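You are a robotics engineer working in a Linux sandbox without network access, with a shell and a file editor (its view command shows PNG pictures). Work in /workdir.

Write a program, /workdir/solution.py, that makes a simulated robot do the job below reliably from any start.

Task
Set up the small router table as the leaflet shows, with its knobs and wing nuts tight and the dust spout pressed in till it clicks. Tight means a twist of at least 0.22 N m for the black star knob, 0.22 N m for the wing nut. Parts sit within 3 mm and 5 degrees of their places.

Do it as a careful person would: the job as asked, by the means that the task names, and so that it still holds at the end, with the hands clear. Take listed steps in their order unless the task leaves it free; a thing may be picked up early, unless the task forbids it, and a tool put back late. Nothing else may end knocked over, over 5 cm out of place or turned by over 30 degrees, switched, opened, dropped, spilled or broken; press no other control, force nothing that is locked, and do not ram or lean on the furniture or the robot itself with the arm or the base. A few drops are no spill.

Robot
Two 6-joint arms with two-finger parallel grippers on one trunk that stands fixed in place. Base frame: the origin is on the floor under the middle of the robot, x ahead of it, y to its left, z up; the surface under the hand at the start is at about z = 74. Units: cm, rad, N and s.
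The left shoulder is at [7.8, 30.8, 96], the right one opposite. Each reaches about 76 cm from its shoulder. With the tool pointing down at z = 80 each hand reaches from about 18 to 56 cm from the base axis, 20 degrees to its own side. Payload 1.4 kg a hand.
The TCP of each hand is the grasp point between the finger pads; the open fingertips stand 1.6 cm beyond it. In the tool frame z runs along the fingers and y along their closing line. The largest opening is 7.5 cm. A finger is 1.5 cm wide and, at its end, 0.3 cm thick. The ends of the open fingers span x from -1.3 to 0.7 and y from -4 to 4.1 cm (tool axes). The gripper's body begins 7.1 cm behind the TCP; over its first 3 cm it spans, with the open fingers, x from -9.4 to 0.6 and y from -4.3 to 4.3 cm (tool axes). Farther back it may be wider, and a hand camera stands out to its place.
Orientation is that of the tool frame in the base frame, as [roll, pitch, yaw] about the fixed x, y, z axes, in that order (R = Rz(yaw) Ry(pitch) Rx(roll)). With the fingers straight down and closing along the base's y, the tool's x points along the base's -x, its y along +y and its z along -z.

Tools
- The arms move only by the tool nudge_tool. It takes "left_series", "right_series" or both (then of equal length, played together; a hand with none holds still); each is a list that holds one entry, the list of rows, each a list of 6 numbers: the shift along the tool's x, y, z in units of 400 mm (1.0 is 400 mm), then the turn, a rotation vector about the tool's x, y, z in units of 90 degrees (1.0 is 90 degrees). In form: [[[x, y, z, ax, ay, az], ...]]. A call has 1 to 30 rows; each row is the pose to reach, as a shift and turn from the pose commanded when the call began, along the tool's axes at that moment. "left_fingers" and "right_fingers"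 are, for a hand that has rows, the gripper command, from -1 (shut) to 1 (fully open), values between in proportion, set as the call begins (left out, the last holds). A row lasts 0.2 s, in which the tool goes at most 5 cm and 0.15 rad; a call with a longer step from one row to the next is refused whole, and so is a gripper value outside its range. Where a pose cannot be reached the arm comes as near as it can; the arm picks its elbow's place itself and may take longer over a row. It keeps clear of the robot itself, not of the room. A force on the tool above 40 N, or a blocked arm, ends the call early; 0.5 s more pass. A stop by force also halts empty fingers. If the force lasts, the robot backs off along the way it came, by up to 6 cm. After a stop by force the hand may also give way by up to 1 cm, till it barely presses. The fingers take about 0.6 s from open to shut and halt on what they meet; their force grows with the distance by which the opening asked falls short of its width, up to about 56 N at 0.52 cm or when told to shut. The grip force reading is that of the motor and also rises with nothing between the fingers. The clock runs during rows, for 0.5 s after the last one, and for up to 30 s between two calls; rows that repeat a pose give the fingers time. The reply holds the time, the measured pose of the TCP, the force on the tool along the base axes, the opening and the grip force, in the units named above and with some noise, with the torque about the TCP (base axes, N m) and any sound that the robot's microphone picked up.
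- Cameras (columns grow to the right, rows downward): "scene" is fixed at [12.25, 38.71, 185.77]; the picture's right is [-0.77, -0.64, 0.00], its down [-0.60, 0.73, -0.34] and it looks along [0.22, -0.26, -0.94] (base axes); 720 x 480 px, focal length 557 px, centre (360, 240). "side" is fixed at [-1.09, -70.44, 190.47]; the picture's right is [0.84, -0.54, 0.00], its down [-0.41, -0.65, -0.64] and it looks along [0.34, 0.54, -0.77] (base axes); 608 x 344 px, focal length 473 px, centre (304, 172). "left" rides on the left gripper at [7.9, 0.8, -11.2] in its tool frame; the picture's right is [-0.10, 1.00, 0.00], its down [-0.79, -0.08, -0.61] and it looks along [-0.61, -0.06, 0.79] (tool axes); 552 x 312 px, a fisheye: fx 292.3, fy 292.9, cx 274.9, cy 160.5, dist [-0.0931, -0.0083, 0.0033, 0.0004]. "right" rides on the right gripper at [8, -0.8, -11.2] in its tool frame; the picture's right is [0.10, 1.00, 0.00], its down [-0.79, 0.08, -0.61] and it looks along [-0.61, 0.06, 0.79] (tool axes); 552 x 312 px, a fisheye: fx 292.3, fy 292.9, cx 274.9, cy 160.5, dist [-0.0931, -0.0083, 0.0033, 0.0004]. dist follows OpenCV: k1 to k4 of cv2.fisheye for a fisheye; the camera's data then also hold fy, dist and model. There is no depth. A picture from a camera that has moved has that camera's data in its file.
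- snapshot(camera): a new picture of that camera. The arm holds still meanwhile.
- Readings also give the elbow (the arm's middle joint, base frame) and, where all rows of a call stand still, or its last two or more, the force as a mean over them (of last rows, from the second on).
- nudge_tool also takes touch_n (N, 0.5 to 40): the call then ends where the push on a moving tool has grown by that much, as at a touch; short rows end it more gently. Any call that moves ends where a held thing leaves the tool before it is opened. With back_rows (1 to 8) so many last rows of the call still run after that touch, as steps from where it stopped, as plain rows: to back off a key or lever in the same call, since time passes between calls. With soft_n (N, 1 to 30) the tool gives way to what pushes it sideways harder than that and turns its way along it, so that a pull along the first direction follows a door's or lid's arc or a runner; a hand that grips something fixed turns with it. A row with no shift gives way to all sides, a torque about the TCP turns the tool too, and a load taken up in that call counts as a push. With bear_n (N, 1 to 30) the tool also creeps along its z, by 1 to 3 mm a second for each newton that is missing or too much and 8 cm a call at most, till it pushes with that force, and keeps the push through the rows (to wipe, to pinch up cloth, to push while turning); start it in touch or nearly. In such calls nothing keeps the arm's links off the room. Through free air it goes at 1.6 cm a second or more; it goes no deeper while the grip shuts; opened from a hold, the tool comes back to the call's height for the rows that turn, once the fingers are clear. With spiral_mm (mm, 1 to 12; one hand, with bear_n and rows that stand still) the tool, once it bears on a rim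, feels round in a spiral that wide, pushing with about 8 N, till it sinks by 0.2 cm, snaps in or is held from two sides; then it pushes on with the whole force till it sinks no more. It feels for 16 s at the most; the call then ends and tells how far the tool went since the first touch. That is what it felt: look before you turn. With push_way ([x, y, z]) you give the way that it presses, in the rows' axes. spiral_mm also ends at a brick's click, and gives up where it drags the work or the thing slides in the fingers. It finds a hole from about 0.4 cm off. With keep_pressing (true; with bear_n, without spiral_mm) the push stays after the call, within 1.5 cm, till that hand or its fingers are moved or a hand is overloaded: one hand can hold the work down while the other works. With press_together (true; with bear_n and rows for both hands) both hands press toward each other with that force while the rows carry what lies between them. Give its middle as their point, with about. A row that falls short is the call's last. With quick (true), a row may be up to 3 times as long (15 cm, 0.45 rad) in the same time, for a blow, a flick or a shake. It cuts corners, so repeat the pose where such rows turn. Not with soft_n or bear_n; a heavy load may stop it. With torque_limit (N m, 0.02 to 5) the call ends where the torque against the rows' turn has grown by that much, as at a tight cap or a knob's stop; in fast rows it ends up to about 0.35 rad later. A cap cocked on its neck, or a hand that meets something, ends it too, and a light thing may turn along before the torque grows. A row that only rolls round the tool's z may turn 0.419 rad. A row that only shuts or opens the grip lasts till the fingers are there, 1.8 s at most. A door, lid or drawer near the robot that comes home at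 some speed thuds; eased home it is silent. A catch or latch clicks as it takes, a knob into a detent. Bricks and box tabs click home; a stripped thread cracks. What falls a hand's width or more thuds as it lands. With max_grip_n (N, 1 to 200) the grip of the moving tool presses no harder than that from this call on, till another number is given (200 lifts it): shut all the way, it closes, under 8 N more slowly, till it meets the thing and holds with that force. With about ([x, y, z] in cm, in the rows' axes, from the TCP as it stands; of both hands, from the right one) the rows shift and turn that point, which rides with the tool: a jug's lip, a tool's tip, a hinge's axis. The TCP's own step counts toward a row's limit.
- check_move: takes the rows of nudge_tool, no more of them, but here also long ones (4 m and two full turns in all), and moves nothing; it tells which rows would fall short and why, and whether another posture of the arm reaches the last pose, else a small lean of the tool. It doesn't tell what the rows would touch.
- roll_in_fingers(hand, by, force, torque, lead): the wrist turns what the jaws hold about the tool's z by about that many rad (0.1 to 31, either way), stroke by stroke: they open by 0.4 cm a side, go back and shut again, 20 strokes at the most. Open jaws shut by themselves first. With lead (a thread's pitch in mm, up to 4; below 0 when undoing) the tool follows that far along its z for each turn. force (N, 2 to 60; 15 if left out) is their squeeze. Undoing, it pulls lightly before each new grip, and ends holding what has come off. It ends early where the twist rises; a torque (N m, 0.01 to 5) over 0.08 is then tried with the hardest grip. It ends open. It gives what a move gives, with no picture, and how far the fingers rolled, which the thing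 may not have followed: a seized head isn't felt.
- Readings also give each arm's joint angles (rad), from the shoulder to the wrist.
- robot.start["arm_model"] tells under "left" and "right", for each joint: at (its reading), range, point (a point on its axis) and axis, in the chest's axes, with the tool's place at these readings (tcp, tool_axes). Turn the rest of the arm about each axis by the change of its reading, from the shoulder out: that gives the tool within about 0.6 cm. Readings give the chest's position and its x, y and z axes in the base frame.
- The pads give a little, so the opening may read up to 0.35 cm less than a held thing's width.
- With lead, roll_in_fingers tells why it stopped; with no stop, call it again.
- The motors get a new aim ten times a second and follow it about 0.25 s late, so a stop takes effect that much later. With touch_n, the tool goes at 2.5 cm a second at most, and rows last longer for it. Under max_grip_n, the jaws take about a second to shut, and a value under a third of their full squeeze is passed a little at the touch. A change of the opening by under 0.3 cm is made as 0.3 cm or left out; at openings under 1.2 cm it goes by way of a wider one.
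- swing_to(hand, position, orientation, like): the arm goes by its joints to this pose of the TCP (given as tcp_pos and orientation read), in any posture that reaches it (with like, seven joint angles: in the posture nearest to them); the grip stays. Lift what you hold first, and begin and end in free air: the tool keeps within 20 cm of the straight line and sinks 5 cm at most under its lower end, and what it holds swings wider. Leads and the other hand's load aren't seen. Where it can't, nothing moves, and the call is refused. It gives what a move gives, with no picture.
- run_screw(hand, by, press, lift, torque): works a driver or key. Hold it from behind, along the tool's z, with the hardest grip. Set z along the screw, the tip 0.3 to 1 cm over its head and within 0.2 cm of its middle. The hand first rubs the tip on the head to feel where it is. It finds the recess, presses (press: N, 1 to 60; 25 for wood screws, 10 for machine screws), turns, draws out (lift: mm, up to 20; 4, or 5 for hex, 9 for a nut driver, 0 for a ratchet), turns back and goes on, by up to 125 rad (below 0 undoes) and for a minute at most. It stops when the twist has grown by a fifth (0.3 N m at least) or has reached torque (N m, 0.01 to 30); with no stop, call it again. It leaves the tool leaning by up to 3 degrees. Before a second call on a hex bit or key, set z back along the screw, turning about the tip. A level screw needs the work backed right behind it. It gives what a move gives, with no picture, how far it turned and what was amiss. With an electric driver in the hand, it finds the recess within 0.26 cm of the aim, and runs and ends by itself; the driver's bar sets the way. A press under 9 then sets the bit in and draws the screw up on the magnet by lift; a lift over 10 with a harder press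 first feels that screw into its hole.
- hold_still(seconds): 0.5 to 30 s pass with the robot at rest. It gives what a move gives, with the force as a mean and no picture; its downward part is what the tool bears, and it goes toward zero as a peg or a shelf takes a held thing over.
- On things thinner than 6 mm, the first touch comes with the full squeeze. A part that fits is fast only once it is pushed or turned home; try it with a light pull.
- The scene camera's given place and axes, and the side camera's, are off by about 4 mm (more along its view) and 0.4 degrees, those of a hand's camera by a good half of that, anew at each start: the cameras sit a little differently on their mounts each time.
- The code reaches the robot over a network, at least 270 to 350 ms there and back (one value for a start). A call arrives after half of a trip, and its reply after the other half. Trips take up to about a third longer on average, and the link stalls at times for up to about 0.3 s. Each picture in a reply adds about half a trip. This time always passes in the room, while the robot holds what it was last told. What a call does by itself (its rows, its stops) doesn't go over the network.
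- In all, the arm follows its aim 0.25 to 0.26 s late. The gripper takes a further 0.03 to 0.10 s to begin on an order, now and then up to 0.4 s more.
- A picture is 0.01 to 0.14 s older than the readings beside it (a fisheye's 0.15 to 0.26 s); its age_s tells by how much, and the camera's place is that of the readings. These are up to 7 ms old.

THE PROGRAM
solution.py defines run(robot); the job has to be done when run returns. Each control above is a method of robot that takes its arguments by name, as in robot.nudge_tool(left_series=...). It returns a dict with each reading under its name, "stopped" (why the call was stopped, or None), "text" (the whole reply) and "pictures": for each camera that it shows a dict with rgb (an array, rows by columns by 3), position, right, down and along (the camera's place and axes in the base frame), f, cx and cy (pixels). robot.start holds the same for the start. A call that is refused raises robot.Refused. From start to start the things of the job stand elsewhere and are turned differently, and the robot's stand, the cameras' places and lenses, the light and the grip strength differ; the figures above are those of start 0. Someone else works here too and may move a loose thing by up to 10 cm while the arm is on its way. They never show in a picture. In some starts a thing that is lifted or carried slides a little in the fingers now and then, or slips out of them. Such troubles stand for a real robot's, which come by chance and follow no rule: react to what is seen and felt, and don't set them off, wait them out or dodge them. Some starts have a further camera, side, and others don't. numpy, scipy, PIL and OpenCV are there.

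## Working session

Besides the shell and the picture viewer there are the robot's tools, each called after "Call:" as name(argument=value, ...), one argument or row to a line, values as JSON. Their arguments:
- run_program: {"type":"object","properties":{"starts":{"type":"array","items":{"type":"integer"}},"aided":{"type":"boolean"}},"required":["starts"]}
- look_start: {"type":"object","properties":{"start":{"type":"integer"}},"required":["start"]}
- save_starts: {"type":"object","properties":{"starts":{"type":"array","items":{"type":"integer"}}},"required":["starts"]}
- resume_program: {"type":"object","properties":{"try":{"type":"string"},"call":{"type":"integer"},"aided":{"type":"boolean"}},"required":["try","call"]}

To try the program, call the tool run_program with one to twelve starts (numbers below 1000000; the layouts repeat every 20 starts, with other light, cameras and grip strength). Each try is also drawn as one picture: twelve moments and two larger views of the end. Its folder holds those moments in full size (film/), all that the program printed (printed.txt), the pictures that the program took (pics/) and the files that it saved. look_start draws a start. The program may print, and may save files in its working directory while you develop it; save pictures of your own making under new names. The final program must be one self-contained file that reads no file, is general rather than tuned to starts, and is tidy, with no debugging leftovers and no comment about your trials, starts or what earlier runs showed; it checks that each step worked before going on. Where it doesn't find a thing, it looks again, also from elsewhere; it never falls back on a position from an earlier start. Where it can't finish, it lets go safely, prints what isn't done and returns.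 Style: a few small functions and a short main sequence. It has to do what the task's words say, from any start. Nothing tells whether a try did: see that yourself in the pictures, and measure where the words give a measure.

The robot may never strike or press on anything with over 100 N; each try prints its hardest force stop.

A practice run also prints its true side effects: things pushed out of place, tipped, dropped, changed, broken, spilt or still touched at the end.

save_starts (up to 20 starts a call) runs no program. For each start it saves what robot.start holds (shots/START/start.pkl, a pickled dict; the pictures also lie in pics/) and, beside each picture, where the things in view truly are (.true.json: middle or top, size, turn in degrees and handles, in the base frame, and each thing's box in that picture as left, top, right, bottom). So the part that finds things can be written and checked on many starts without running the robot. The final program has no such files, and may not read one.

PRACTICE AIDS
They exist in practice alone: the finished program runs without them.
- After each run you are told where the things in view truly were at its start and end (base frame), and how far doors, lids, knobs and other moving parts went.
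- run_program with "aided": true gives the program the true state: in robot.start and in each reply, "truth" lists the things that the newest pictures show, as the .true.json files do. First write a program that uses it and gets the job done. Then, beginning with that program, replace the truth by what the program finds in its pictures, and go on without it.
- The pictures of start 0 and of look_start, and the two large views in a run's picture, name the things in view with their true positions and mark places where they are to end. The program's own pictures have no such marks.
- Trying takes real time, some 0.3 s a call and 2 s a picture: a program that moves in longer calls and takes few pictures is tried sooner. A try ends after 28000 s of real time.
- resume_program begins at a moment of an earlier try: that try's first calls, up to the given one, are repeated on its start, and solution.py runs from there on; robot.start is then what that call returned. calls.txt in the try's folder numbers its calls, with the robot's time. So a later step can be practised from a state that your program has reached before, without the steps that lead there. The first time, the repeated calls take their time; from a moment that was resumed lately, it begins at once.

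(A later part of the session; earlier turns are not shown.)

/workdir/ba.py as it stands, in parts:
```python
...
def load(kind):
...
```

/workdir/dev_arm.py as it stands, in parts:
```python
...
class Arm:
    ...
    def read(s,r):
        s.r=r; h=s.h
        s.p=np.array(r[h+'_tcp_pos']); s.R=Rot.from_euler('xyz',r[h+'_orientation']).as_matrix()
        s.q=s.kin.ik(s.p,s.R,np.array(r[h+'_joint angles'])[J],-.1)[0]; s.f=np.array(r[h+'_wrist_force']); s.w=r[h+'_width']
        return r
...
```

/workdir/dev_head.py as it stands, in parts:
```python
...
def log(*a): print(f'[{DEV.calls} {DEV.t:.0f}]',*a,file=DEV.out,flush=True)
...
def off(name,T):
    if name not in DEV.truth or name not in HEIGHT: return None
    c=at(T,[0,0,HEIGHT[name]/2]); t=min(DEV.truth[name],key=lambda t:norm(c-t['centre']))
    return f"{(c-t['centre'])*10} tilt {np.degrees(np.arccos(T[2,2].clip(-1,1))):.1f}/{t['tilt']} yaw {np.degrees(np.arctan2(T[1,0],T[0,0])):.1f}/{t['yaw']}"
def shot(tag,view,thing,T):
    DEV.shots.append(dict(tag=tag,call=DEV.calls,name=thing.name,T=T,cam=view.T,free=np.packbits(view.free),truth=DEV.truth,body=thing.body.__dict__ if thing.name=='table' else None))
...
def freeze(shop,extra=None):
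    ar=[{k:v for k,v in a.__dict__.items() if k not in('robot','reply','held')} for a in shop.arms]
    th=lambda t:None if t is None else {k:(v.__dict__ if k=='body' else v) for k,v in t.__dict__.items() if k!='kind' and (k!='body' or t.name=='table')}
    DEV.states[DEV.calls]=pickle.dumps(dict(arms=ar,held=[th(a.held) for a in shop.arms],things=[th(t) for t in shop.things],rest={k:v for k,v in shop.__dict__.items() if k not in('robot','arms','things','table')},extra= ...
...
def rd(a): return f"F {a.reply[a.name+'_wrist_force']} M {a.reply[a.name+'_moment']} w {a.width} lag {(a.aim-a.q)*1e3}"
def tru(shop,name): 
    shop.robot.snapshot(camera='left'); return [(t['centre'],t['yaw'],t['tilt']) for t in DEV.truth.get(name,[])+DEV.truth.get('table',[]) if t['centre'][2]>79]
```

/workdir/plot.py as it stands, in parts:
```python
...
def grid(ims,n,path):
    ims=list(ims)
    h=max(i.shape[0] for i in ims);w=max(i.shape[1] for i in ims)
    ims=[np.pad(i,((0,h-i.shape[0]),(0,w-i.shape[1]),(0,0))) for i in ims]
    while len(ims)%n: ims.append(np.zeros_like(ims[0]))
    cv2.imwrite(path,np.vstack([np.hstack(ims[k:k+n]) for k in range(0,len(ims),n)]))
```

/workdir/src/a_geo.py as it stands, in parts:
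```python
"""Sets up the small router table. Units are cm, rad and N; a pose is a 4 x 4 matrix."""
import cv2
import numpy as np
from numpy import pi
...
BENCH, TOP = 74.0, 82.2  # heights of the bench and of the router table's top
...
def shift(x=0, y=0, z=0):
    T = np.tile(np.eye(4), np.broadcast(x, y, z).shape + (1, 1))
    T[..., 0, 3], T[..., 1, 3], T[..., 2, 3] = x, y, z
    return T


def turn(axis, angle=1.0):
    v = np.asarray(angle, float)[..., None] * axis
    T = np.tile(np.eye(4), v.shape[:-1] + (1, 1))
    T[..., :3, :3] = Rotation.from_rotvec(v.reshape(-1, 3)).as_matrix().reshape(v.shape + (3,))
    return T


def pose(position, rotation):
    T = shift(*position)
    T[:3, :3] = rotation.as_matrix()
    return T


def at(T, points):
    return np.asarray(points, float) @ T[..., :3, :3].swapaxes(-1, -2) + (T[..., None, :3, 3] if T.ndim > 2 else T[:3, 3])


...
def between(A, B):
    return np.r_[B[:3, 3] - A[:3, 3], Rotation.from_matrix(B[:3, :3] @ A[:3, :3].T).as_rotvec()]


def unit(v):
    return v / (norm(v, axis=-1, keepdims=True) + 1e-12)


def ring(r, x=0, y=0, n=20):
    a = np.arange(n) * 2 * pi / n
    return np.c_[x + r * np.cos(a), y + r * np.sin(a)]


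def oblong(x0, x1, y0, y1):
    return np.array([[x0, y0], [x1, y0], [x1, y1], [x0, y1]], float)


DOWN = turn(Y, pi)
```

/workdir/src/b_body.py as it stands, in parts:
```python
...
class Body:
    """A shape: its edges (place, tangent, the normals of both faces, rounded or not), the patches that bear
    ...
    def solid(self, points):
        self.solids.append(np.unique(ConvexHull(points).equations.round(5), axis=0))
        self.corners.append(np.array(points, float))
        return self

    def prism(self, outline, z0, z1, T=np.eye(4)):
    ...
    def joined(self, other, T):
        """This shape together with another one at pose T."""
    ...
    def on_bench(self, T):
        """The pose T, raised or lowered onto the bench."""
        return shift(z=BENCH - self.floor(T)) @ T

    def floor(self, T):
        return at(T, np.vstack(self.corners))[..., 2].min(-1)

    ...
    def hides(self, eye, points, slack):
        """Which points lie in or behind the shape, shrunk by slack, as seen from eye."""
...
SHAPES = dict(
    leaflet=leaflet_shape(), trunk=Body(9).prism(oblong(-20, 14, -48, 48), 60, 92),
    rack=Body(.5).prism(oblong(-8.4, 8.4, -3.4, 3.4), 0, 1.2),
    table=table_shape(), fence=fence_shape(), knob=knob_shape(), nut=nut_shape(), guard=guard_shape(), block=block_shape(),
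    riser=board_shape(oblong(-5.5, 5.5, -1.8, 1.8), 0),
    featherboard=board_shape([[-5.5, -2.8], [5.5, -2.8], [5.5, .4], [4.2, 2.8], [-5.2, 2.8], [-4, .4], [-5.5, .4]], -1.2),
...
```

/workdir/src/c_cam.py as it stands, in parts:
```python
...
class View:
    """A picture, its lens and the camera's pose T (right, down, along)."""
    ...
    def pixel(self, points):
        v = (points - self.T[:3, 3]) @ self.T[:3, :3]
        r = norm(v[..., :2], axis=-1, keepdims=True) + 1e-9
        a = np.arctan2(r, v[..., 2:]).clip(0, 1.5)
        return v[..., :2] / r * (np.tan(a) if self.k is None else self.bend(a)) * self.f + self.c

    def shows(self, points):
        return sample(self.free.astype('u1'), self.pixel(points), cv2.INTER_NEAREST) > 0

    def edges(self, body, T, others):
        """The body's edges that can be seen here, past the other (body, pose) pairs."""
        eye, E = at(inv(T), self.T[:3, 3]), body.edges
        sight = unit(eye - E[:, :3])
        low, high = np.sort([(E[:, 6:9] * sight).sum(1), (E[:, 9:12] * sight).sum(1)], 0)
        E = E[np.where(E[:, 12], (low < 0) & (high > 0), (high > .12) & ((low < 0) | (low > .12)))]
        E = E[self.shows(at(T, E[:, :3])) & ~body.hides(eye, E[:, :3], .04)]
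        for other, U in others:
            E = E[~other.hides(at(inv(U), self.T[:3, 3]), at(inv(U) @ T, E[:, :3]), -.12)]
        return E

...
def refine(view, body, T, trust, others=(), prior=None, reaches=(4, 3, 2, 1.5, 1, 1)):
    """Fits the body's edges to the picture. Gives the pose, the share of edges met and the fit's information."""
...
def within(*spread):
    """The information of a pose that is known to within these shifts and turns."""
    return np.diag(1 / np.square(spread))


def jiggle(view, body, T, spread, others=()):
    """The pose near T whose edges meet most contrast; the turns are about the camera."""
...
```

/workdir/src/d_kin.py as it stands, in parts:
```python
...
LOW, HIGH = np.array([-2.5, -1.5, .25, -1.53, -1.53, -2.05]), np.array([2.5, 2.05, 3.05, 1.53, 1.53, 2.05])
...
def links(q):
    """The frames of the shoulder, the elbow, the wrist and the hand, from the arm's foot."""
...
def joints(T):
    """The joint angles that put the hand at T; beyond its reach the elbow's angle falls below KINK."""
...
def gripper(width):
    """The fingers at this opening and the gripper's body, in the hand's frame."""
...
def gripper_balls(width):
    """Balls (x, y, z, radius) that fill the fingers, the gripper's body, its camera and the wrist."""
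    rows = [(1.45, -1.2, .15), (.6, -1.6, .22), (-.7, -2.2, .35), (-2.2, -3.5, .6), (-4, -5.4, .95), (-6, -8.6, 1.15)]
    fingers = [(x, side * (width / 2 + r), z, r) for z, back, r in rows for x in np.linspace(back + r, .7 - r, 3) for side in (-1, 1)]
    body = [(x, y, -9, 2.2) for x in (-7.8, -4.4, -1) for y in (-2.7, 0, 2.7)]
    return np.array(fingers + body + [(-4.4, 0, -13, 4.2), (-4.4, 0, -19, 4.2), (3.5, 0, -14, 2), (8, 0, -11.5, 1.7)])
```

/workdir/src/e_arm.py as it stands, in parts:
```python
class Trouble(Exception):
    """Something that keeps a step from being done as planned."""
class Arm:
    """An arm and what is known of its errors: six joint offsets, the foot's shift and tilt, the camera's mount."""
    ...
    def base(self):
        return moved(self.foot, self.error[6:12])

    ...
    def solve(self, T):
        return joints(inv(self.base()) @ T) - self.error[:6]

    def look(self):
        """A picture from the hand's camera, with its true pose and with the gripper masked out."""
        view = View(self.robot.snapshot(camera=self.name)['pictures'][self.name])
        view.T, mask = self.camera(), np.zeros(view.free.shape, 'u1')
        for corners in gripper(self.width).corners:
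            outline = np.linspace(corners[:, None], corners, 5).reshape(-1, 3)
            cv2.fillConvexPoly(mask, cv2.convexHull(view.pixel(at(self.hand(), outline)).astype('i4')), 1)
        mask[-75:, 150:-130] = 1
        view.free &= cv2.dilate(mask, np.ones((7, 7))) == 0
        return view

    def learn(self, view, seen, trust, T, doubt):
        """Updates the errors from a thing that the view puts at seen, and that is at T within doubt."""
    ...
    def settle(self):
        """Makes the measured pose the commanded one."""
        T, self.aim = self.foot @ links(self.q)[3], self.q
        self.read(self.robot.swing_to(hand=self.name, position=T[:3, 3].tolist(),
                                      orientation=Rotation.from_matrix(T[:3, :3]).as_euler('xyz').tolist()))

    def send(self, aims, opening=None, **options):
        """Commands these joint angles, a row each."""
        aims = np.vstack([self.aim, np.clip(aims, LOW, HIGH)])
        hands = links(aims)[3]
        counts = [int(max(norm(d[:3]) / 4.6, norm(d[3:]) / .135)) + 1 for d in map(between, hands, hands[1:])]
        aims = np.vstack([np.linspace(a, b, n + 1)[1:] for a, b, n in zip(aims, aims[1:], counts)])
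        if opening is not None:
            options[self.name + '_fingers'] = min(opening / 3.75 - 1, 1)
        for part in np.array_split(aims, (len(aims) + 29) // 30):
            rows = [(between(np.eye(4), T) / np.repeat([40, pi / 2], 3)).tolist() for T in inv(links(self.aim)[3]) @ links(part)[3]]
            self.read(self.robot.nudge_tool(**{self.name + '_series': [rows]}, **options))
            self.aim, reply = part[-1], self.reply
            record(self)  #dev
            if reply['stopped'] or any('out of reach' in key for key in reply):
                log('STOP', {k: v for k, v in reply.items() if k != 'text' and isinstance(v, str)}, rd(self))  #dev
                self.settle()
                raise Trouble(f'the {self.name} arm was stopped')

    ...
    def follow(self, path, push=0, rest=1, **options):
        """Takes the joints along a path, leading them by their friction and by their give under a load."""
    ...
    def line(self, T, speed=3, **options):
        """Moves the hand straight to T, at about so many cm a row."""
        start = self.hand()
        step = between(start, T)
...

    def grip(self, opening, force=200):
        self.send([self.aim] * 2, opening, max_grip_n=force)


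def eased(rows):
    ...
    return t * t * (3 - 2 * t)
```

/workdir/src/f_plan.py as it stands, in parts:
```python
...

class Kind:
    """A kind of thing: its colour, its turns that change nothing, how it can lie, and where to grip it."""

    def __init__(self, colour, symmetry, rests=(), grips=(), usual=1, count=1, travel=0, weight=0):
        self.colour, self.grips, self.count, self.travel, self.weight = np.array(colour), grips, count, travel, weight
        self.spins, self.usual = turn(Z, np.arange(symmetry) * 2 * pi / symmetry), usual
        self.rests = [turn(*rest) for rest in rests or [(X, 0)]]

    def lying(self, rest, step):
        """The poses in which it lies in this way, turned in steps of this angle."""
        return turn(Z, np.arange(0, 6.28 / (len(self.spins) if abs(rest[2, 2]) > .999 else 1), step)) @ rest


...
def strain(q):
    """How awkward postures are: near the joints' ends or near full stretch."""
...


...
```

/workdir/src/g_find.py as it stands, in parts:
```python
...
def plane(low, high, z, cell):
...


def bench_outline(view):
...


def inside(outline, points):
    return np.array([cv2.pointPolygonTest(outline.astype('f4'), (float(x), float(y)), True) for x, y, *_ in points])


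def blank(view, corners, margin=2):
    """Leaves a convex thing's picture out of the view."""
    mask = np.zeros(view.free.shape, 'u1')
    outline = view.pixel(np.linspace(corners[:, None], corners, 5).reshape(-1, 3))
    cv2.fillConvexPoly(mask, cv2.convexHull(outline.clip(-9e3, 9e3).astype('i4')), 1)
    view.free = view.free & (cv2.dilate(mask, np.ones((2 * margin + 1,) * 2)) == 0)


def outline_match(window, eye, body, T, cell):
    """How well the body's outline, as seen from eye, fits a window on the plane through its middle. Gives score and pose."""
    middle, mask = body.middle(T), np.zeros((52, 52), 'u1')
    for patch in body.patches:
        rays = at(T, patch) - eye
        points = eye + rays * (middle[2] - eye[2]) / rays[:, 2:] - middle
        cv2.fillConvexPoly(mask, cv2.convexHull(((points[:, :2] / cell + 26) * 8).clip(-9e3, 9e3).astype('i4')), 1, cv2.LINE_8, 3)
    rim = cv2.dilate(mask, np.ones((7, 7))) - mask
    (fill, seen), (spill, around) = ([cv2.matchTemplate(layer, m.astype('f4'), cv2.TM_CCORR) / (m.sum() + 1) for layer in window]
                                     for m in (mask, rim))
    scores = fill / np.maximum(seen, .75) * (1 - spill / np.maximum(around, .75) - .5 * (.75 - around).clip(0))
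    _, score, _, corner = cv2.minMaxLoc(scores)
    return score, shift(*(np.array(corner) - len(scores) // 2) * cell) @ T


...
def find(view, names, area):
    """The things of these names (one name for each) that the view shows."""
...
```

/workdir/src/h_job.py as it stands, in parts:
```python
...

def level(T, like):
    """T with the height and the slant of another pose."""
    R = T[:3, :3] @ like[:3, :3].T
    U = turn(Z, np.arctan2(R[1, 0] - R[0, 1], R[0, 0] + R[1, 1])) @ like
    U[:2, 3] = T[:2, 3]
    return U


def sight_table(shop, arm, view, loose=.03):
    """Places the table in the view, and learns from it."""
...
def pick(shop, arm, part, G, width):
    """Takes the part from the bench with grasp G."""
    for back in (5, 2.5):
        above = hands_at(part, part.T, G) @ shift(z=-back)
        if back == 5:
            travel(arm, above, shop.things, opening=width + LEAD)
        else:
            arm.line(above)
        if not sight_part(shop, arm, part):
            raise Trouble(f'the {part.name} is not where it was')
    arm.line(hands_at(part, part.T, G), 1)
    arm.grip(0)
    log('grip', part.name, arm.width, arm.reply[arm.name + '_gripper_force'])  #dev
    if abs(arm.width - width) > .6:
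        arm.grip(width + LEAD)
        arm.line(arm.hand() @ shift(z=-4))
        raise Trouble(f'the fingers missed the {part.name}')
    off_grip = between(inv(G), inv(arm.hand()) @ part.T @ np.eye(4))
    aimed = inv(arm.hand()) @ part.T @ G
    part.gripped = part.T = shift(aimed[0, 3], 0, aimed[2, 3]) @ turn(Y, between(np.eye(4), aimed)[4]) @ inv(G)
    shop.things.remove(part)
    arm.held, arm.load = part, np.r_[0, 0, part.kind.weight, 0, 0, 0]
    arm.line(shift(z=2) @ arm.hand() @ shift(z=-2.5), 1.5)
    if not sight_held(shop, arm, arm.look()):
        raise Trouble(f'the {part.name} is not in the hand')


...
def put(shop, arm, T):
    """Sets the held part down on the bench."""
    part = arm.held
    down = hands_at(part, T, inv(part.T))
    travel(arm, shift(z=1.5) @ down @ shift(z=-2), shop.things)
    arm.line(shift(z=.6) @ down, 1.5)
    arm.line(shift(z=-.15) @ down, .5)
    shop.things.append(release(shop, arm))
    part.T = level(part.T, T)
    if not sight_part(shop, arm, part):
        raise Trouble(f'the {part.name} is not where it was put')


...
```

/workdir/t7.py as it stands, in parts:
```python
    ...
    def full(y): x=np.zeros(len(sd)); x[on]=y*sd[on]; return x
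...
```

View /workdir/view/h1.png

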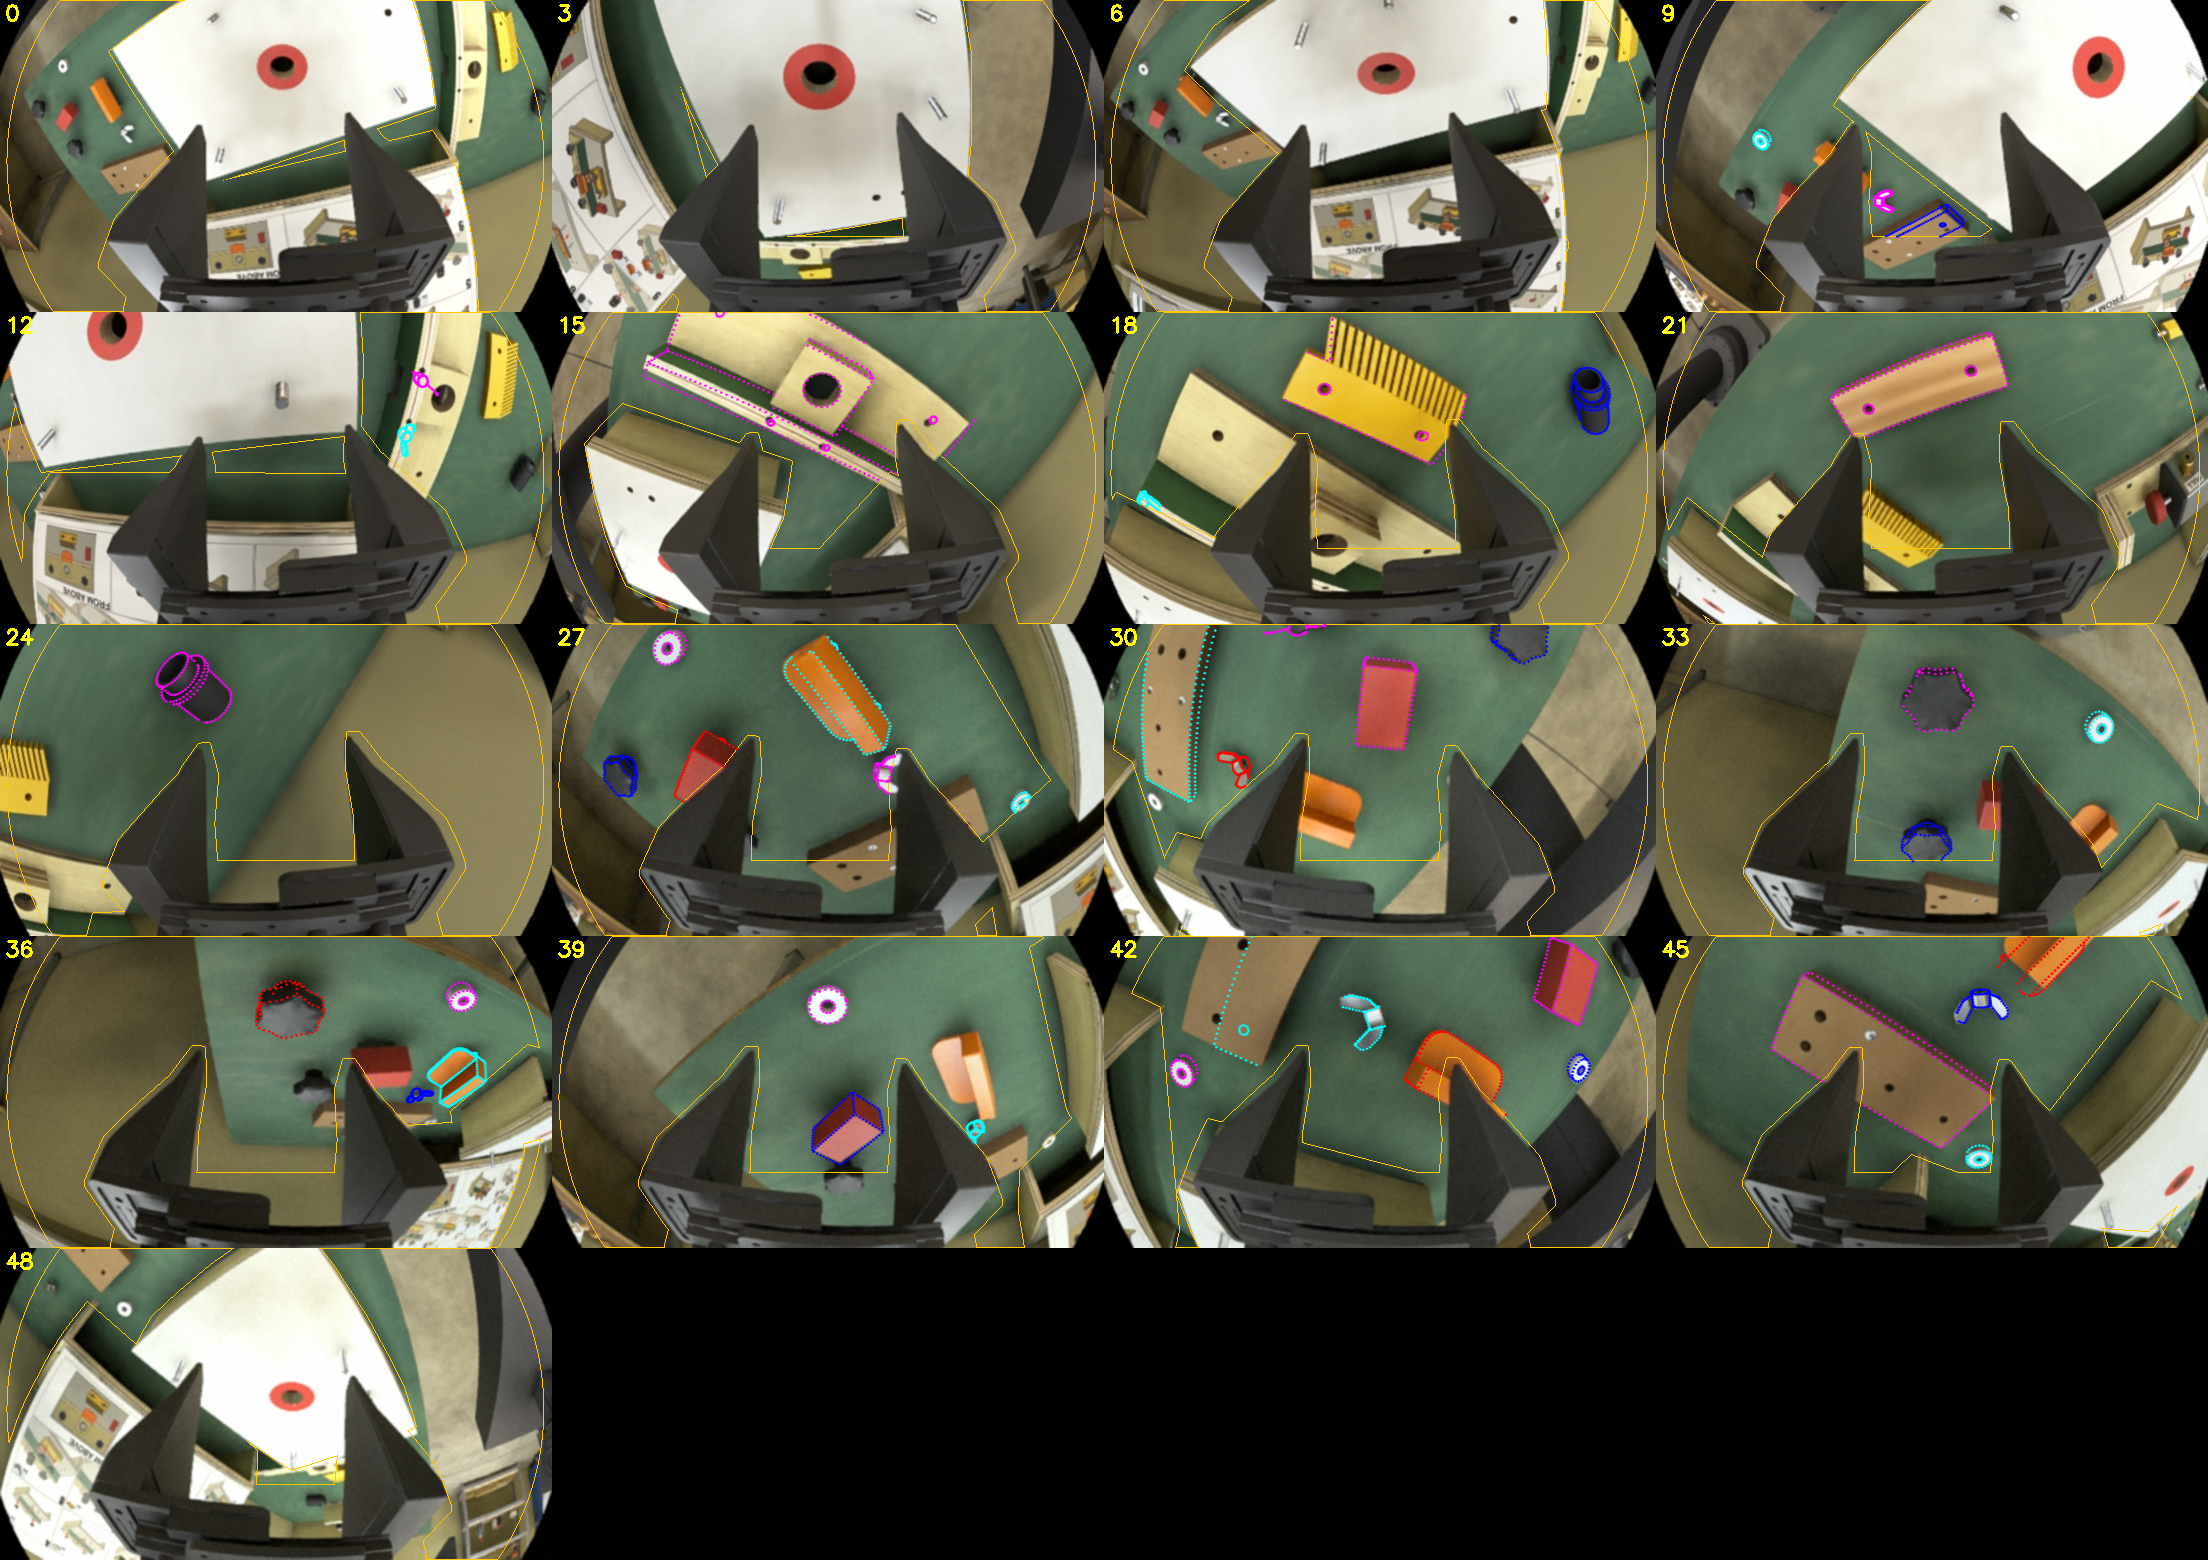

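```bash
cd /workdir
cat > /tmp/k.py <<'E'
exec(open('/workdir/lib.py').read())
for st in range(20):
    S=pickle.load(open(f'shots/{st}/start.pkl','rb')); v=View(S['pictures']['scene']); b=bench_outline(v)
    print(st,np.round(S['pictures']['scene']['position']),np.round(S['pictures']['side']['position']),np.round(S['left_tcp_pos']),np.round(S['right_tcp_pos']),b.min(0),b.max(0),np.round(S['chest position'],1))
for z in (87.5,84,76):
  for r in range(16,58,3):
    a=np.linspace(-1.6,1.6,9); q=joints(shift(r,0,z-96)@turn(Z,a)@DOWN@turn(Y,-.18))
    print(z,r,q.min(0),q.max(0),strain(q).max().round(2)) if z==87.5 or r in(19,46,49,52) else 0
E
python3 /tmp/k.py; sed -n 1,200p dev_arm.py | grep -n "drag\|press" | head
```

```text
0 [ 12.  39. 186.] [ -1. -70. 190.] [ 29.  42. 101.] [ 32. -24. 101.] [ 26. -39.] [79.5 81.5] [-0. -0. 96.]
1 [  6.   7. 199.] [ 71. -50. 177.] [ 30.  15. 101.] [ 26. -46. 101.] [ 25.5 -29. ] [80.  98.5] [ 0.  0. 96.]
2 [ 59.  28. 196.] [  8.  88. 170.] [ 30.  16. 101.] [ 31. -13. 101.] [ 20.5 -33.5] [ 74.  107.5] [ 0.  0. 96.]
3 [ 59.  49. 194.] [ 19. -55. 161.] [ 28.  43. 101.] [ 29. -16. 101.] [ 31.5 -33. ] [85. 85.] [ 0.  0. 96.]
4 [  6.  40. 222.] [-10. -64. 185.] [ 29.  43. 101.] [ 33. -22. 101.] [ 29.5 -34.5] [83.5 98.5] [ 0.  0. 96.]
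5 [ 13.  44. 191.] [ 65. -52. 164.] [ 28.  44. 101.] [ 28. -17. 101.] [ 30.5 -33.5] [84.5 96. ] [ 0. -0. 96.]
6 [ 11.  37. 189.] [ -5. -71. 193.] [ 28.  43. 101.] [ 30. -16. 102.] [ 31. -39.] [84.5 85. ] [-0. -0. 96.]
7 [ 12.  41. 190.] [ 48. -59. 153.] [ 26.  46. 101.] [ 31. -13. 101.] [ 30.5 -29. ] [ 84.5 101. ] [-0. -0. 96.]
8 [ 67.   4. 193.] [ 22. -46. 164.] [ 27.  45. 101.] [ 30. -15. 101.] [ 31.  -33.5] [ 84. 109.] [-0.  0. 96.]
9 [ -6.  32. 229.] [  50. -140.  193.] [ 25.  48. 101.] [ 27. -45. 101.] [ 26.  -30.5] [ 80.5 104.5] [ 0.  0. 96.]
10 [ 60.  36. 206.] [  3. -40. 182.] [ 25.  47. 101.] [ 27. -45. 101.] [ 29.5 -23.5] [ 84.  109.5] [-0.  0. 96.]
11 [ 13.  36. 188.] [ -7. -58. 177.] [ 22.  50. 101.] [ 26.  -5. 101.] [ 30.5 -20. ] [85.  97.5] [-0. -0. 96.]
12 [  2.  51. 221.] [ 60. -26. 172.] [ 24.  49. 101.] [ 26.  -8. 101.] [ 25. -18.] [ 78.5 109.5] [-0. -0. 96.]
13 [  6.   6. 197.] [-23.  85. 149.] [ 31.  25. 101.] [ 29. -42. 101.] [ 35.5 -23.5] [ 89. 102.] [ 0. -0. 96.]
14 [ 13.  24. 204.] [  6. -38. 185.] [ 26.  47. 101.] [ 27. -45. 101.] [ 31. -23.] [85.  99.5] [-0. -0. 96.]
15 [ 10.  19. 189.] [  8. 100. 145.] [ 26.  10. 101.] [ 30. -15. 101.] [ 25. -34.] [79.  91.5] [-0. -0. 96.]
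16 [ 14.  26. 192.] [ 35. -52. 159.] [ 25.  48. 101.] [ 25. -10. 101.] [ 26. -29.] [80. 97.] [-0.  0. 96.]
17 [ 19.  16. 195.] [ 16. -53. 175.] [ 28.  45. 101.] [ 25. -48. 101.] [ 35.5 -38. ] [89.  90.5] [ 0.  0. 96.]
18 [  4.  19. 193.] [ 74. -36. 164.] [ 28.  18. 101.] [ 26.  -6. 101.] [ 20. -28.] [ 73.5 100.5] [-0. -0. 96.]
19 [ 19.  10. 199.] [ -6. -69. 198.] [ 26.  47. 101.] [ 26. -45. 101.] [ 31.  -29.5] [84.  91.5] [ 0. -0. 96.]
87.5 16 [-0.08 -0.38  2.53  0.8  -0.18 -1.51] [ 0.08 -0.37  2.54  0.98  0.18  1.51] 0.0
87.5 19 [-0.07 -0.24  2.44  0.75 -0.18 -1.53] [ 0.07 -0.24  2.45  0.93  0.18  1.53] 0.0
87.5 22 [-0.06 -0.12  2.34  0.73 -0.18 -1.54] [ 0.06 -0.11  2.35  0.91  0.18  1.54] 0.0
87.5 25 [-0.05 -0.    2.24  0.72 -0.18 -1.55] [0.05 0.   2.24 0.9  0.18 1.55] 0.0
87.5 28 [-0.05  0.11  2.12  0.73 -0.18 -1.55] [0.05 0.11 2.12 0.91 0.18 1.55] 0.0
87.5 31 [-0.04  0.22  1.99  0.75 -0.18 -1.56] [0.04 0.22 1.99 0.93 0.18 1.56] 0.0
87.5 34 [-0.04  0.32  1.85  0.78 -0.18 -1.56] [0.04 0.33 1.85 0.96 0.18 1.56] 0.0
87.5 37 [-0.04  0.43  1.7   0.83 -0.18 -1.56] [0.04 0.43 1.7  1.01 0.18 1.56] 0.0
87.5 40 [-0.03  0.54  1.53  0.88 -0.18 -1.57] [0.03 0.55 1.53 1.07 0.18 1.57] 0.0
87.5 43 [-0.03  0.66  1.34  0.96 -0.18 -1.57] [0.03 0.66 1.34 1.14 0.18 1.57] 0.0
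87.5 46 [-0.03  0.8   1.11  1.05 -0.18 -1.57] [0.03 0.8  1.11 1.23 0.18 1.57] 0.0
87.5 49 [-0.03  0.97  0.79  1.19 -0.18 -1.57] [0.03 0.97 0.8  1.38 0.18 1.57] 0.0
87.5 52 [-0.03  1.26  0.17  1.53 -0.18 -1.57] [0.03 1.26 0.17 1.71 0.18 1.57] inf
87.5 55 [-0.02  1.28 -0.06  1.74 -0.18 -1.58] [ 0.02  1.28 -0.06  1.93  0.18  1.58] inf
84 19 [-0.07 -0.17  2.54  0.58 -0.18 -1.53] [ 0.07 -0.16  2.54  0.76  0.18  1.53] 0.0
84 46 [-0.03  0.82  1.2   0.93 -0.18 -1.57] [0.03 0.83 1.21 1.11 0.18 1.57] 0.0
84 49 [-0.03  0.98  0.92  1.06 -0.18 -1.57] [0.03 0.98 0.93 1.24 0.18 1.57] 0.0
84 52 [-0.03  1.27  0.35  1.34 -0.18 -1.57] [0.03 1.28 0.36 1.52 0.18 1.57] inf
76 19 [-0.07  0.15  2.69  0.12 -0.18 -1.53] [0.07 0.16 2.69 0.3  0.18 1.53] 0.0
76 46 [-0.03  0.94  1.32  0.7  -0.18 -1.57] [0.03 0.94 1.33 0.88 0.18 1.57] 0.0
76 49 [-0.03  1.07  1.07  0.82 -0.18 -1.57] [0.03 1.07 1.07 1.   0.18 1.57] 0.0
76 52 [-0.03  1.25  0.71  1.   -0.18 -1.57] [0.03 1.25 0.71 1.18 0.18 1.57] 0.01
3:np.set_printoptions(precision=2,suppress=True,linewidth=170)
```

```bash
cd /workdir; rm src/h_job.py; python3 - <<'E'
f=open('src/f_plan.py').read()
i=f.index('class Kind'); 
kinds='''

# ---------------------------------------------------------------- the things of the job

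class Kind:
    """A kind of thing: its colour, its turns that change nothing, the ways it can lie (the usual ones first),
    where to grip it, how far it slides home, and how far the tool may lean for that."""

    def __init__(self, colour, symmetry, rests=((X, 0),), usual=1, grips=(), travel=0, lean=.8, weight=0):
        self.colour, self.spins = np.array(colour), turn(Z, np.arange(symmetry) * 2 * pi / symmetry)
        self.rests, self.usual = [turn(*rest) for rest in rests], usual
        self.grips, self.travel, self.lean, self.weight = grips, travel, lean, weight

    def lying(self, rest, step):
        """The poses in which it lies in this way, turned in steps of this angle."""
        return turn(Z, np.arange(0, 6.28 / (len(self.spins) if abs(rest[2, 2]) > .999 else 1), step)) @ rest


# A colour is log(red / green), log(blue / green) and log(green), less the bench's, then how far each may stray.
# A grip is its middle (x, y, z), the direction in which the fingers close, its width and how poor it is.
WHITE, BLACK = (.23, .16, .8, .13, .15, .5), (.22, .18, -.6, .12, .15, .65)
KINDS = dict(
    table=Kind(WHITE, 1), leaflet=Kind((.25, .05, .7, .16, .25, .55), 1), rack=Kind((.45, -.1, .05, .18, .22, .4), 2),
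    stud=Kind(WHITE, 24, grips=[(0, 0, .6, 0, .6, 0)]),
    fence=Kind((.29, -.1, .55, .13, .2, .65), 1, travel=2.6, weight=2.5,
               grips=[(0, -.8, 2.5, 0, 6, 0), (0, -4, 3.6, pi / 2, 1.4, .3)]),
    washer=Kind(WHITE, 24, grips=[(0, 0, .4, 0, 2.4, 0)], travel=1.4),
    knob=Kind(BLACK, 6, [(X, 0), (X, pi), (X, 1)], grips=[(0, 0, 1.8, 0, 3.6, 0)], travel=.7, lean=.3),
    spout=Kind(BLACK, 24, [(Y, 0), (Y, 1.65), (Y, pi)], 2, [(0, 0, 3.2, pi / 2, 3.4, 0)], travel=1.2, lean=.2),
    riser=Kind((.46, -.15, .45, .16, .22, .45), 2, grips=[(0, 0, .6, pi / 2, 3.6, 0)], travel=3),
    featherboard=Kind((.42, -.9, .5, .25, .6, .6), 1, grips=[(0, 0, .6, pi / 2, 5.6, 0)], travel=1.8),
    nut=Kind((.23, .13, .1, .13, .2, 1.4), 2, [(X, 0), (X, pi / 2)], 2, [(0, 0, 1.6, 0, 3.6, 0)], travel=.7, lean=.3),
    guard=Kind((.8, -.65, 0, .28, .6, .7), 1, [(X, .37), (X, -pi / 2), (X, 2.46)], travel=1.2,
               grips=[(x, 1.3, 2.7, pi / 2, 1.4, abs(x) / 9) for x in (-2.2, 0, 2.2)]),
    block=Kind((1, .08, -.3, .45, .22, .7), 2, [(Y, pi / 2), (Y, .8), (Y, 0), (Y, pi), (X, pi / 2)], 3, travel=1.2,
               grips=[(0, 0, 2.5, 0, 2.8, 0), (0, 0, 2.5, pi / 2, 4.8, .1)]))

FENCE = shift(0, 5.25, 0)
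STEPS = [('fence', FENCE), ('washer', shift(11, 7.15, 1.2)), ('washer', shift(-11, 7.15, 1.2)),
         ('knob', shift(11, 7.15, 2)), ('knob', shift(-11, 7.15, 2)), ('spout', FENCE @ shift(0, -.1, 2.4)),
         ('riser', shift(0, -7.68, 0)), ('featherboard', shift(0, -6.48, 1.2)),
         ('nut', shift(3.5, -7.68, 2.4)), ('nut', shift(-3.5, -7.68, 2.4)),
         ('guard', FENCE @ shift(0, -5.3, 3.6)), ('block', shift(-12.5, -3.2, -1.2))]
STUDS = np.array([(3.5, -7.68, 1.4), (-3.5, -7.68, 1.4), (11, 7.15, 1.3), (-11, 7.15, 1.3)])


class Thing:
    """Something on the bench or, with T in the hand's frame, in a hand. The score tells how clearly it was seen."""

    def __init__(self, name, T, score=1):
        self.name, self.T, self.score, self.body, self.kind = name, T, score, SHAPES[name], KINDS.get(name)

    def middle(self):
        return self.body.middle(self.T)

    def gaps(self, points, radii=0):
        flat = at(inv(self.T), points.reshape(-1, 3))
        return self.body.gaps(flat, np.broadcast_to(radii, points.shape[:-1]).ravel()).reshape(points.shape[:-1])


class Shop:
    """The arms, the steps still to do and all that is known to be about."""

    def __init__(self, robot):
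        self.robot, self.arms, self.steps = robot, [Arm(robot, 'left'), Arm(robot, 'right')], list(STEPS)
        self.things, self.table, self.bench, self.cameras = [Thing('trunk', np.eye(4))], None, None, {}

    def others(self, *these):
        return [thing for thing in self.things if thing not in these]

    def named(self, *names):
        return [thing for thing in self.things if thing.name in names]

    def loose(self):
        return self.named(*dict(STEPS))

    def lacking(self):
        wanted = Counter(['rack'] + [name for name, _ in self.steps])
        return list((wanted - Counter(thing.name for thing in self.things)).elements())

    def nearest(self, point):
        return min(self.arms, key=lambda arm: arm.distance(point))

    def cover(self, thing):
        """What may hide the thing in a picture."""
        held = [(arm.held.body, arm.hand() @ arm.held.T) for arm in self.arms if arm.held and arm.held is not thing]
        return held + [(other.body, other.T) for other in self.others(thing) if other.kind]
'''
open('src/f_kinds.py','w').write(kinds)
a=open('src/a_geo.py').read()
a=a.replace("import cv2\n","from collections import Counter\nfrom contextlib import suppress\n\nimport cv2\n")
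a=a.replace("def unit(v):",'''def level(T, like):
    """T with the height and the slant of another pose."""
    R = T[:3, :3] @ like[:3, :3].T
    U = turn(Z, np.arctan2(R[1, 0] - R[0, 1], R[0, 0] + R[1, 1])) @ like
    U[:2, 3] = T[:2, 3]
    return U


def unit(v):''')
a=a.replace("DOWN = turn(Y, pi)",'''def inside(outline, points):
    """How far the points lie within a convex outline on the bench."""
    sides = ConvexHull(outline).equations
    return -(points[..., :2] @ sides[:, :2].T + sides[:, 2]).max(-1)


DOWN = turn(Y, pi)''')
open('src/a_geo.py','w').write(a)
g=open('src/g_find.py').read()
i=g.index('def inside'); j=g.index('def outline_match'); blank=g[g.index('def blank'):j]
g=g[:i]+g[j:]
open('src/g_find.py','w').write(g)
c=open('src/c_cam.py').read()
c=c.replace("    def edges(self",'''    def blank(self, body, T, margin=1):
        """Leaves a body's picture out of the view."""
        mask = np.zeros(self.free.shape, 'u1')
        for corners in body.corners:
            outline = at(T, np.linspace(corners[:, None], corners, 5).reshape(-1, 3))
            outline = outline[(outline - self.T[:3, 3]) @ self.T[:3, 2] > 1]
            if len(outline):
                cv2.fillConvexPoly(mask, cv2.convexHull(self.pixel(outline).astype('i4')), 1)
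        self.free = self.free & (cv2.dilate(mask, np.ones((2 * margin + 1,) * 2)) == 0)

    def edges(self''')
open('src/c_cam.py','w').write(c)
b=open('src/b_body.py').read()
b=b.replace("    rack=Body(.5)","    stud=Body(.5).prism(ring(.3), 0, 1.3), stores=Body(9).prism(oblong(10, 90, 0, 30), 0, 14),\n    rack=Body(.5)")
open('src/b_body.py','w').write(b)
e=open('src/e_arm.py').read()
i=e.index("        view.T, mask = self.camera()"); j=e.index("        return view\n")
e=e[:i]+'''        view.T, view.free[-70:, 150:-130] = self.camera(), False
        view.blank(gripper(self.width), self.hand(), 3)
'''+e[j:]
e=e.replace("    def look(self):",'''    def distance(self, points):
        return norm(points[..., :2] - self.base()[:2, 3], axis=-1)

    def look(self):''')
e=e.replace('''        self.read(self.robot.swing_to(hand=self.name, position=T[:3, 3].tolist(),
                                      orientation=Rotation.from_matrix(T[:3, :3]).as_euler('xyz').tolist()))
''','''        with suppress(self.robot.Refused):
            self.read(self.robot.swing_to(hand=self.name, position=T[:3, 3].tolist(),
                                          orientation=Rotation.from_matrix(T[:3, :3]).as_euler('xyz').tolist()))
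''')
e=e.replace('''        counts = [int(max(norm(d[:3]) / 4.6, norm(d[3:]) / .135)) + 1 for d in map(between, hands, hands[1:])]
''','''        counts = [int(max(norm(d[:3]) / 4.4, norm(d[3:]) / .13, abs(change).max() / .13)) + 1
                  for d, change in zip(map(between, hands, hands[1:]), np.diff(aims, axis=0))]
''')
e=e.replace('''            self.read(self.robot.nudge_tool(**{self.name + '_series': [rows]}, **options))
''','''            try:
                self.read(self.robot.nudge_tool(**{self.name + '_series': [rows]}, **options))
            except self.robot.Refused as refusal:
                raise Trouble(str(refusal))
''')
e=e.replace('''    def grip(self, opening, force=200):
        self.send([self.aim] * 2, opening, max_grip_n=force)
''','''    def grip(self, opening):
        try:
            self.send([self.aim] * 2, opening)
        except Trouble:  # the arm sprang back as the fingers let go
            self.send([self.aim] * 2, opening)
''')
open('src/e_arm.py','w').write(e)
E
rm src/f_plan.py
cat > src/h_plan.py <<'E'


# ---------------------------------------------------------------- planning

LEAD = 1.8  # how much wider than a grip the fingers open
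PLUMB = unit(np.array([-4.4, 0, -24]))  # the way from the TCP to the wrist, in the hand's frame


def gaps_to(things, points, radii=0):
    return np.min([thing.gaps(points, radii) for thing in things], 0)


def clearances(arm, q, balls, things):
    """For each posture, the least gap from the arm and its balls to the things, and that to the bench."""
    _, elbow, wrist, hand = (arm.base() @ T for T in links(q + arm.error[:6]))
    points = np.concatenate([at(hand, balls[:, :3]), at(wrist, [[0, 0, 0]]), at(elbow, [[0, 0, 11], [0, 0, 18]])], -2)
    radii = np.r_[balls[:, 3], 4, 4, 4]
    return gaps_to(things, points, radii).min(-1), (points[..., 2] - radii).min(-1) - BENCH


def strain(q):
    """How awkward postures are: near the joints' ends or near full stretch."""
    room = np.minimum(q - LOW, HIGH - q)
    return np.where(room.min(-1) < .025, np.inf, (60 * (.12 - room).clip(0) ** 2).sum(-1) + 4 * (.75 - q[..., 2]).clip(0) ** 2)


def grasps(part):
    """The hand's poses in the part's frame, with their widths and costs."""
    found = []
    for *middle, way, width, cost in part.kind.grips:
        for flip in (0, pi)[:1 + (len(part.kind.spins) == 1)]:
            G = shift(*middle) @ turn(Z, way - pi / 2 + flip) @ DOWN @ turn(Y, np.arange(-35, 35) * .09) @ shift(.25, 0, -.9)
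            balls = gripper_balls(width + .6)
            gaps = Thing(part.name, np.eye(4)).gaps(at(G, balls[:, :3]), balls[:, 3])
            found += [(g, width, cost) for g in G[gaps.min(1) > 0]]
    return [np.array(column) for column in zip(*found)]


def hands_at(part, T, G):
    """The hand's poses for grasps G of the part at T, raised till the fingertips clear what it rests on."""
    hands = T @ G
    tips = at(hands, [[-1.2, 0, 1.6], [.7, 0, 1.6]])[..., 2].min(-1)
    return shift(z=(part.body.floor(T) + .12 - tips).clip(0)) @ hands


def grasp_costs(arm, part, poses, things, choice, rise=0):
    """The cost of each grasp, by pose, by spin of the part and by grasp. With rise, the part must come down so far."""
    G, widths, poor = choice
    poses = poses[:, None] @ part.kind.spins
    up = np.einsum('psi,gij->psgj', poses[..., 2, :3], G[:, :3, :3])
    costs, lean = np.full(up.shape[:3], np.inf), np.arccos((up @ PLUMB).clip(-1, 1))
    p, s, g = np.nonzero((lean < (part.kind.lean if rise else 1.1)) & (abs(up[..., 1]) < .55))
    hands = hands_at(part, poses[p, s], G[g])
    q = arm.solve(hands)
    cost = strain(q) + poor[g] + lean[p, s, g] ** 2 * (12 if rise else 1) + 3 * up[p, s, g, 1] ** 2
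    if rise:
        cost += strain(arm.solve(shift(z=rise) @ hands)) + .3 * (q[:, 5] + .2).clip(0) * (part.name in THREADS)
    for width in set(widths):
        chosen = np.isfinite(cost) & (widths[g] == width)
        if chosen.any():
            gap, bench = clearances(arm, q[chosen], gripper_balls(min(width + LEAD * .7, 7.5)), things)
            cost[chosen] += np.where((gap < 0) | (bench < -.3), np.inf, (1 - gap).clip(0) ** 2 + 5 * (-bench).clip(0))
    costs[p, s, g] = cost
    return costs


def spots(shop, things):
    """Some free spots on the bench, within reach of the left arm, of both arms, and of the right one."""
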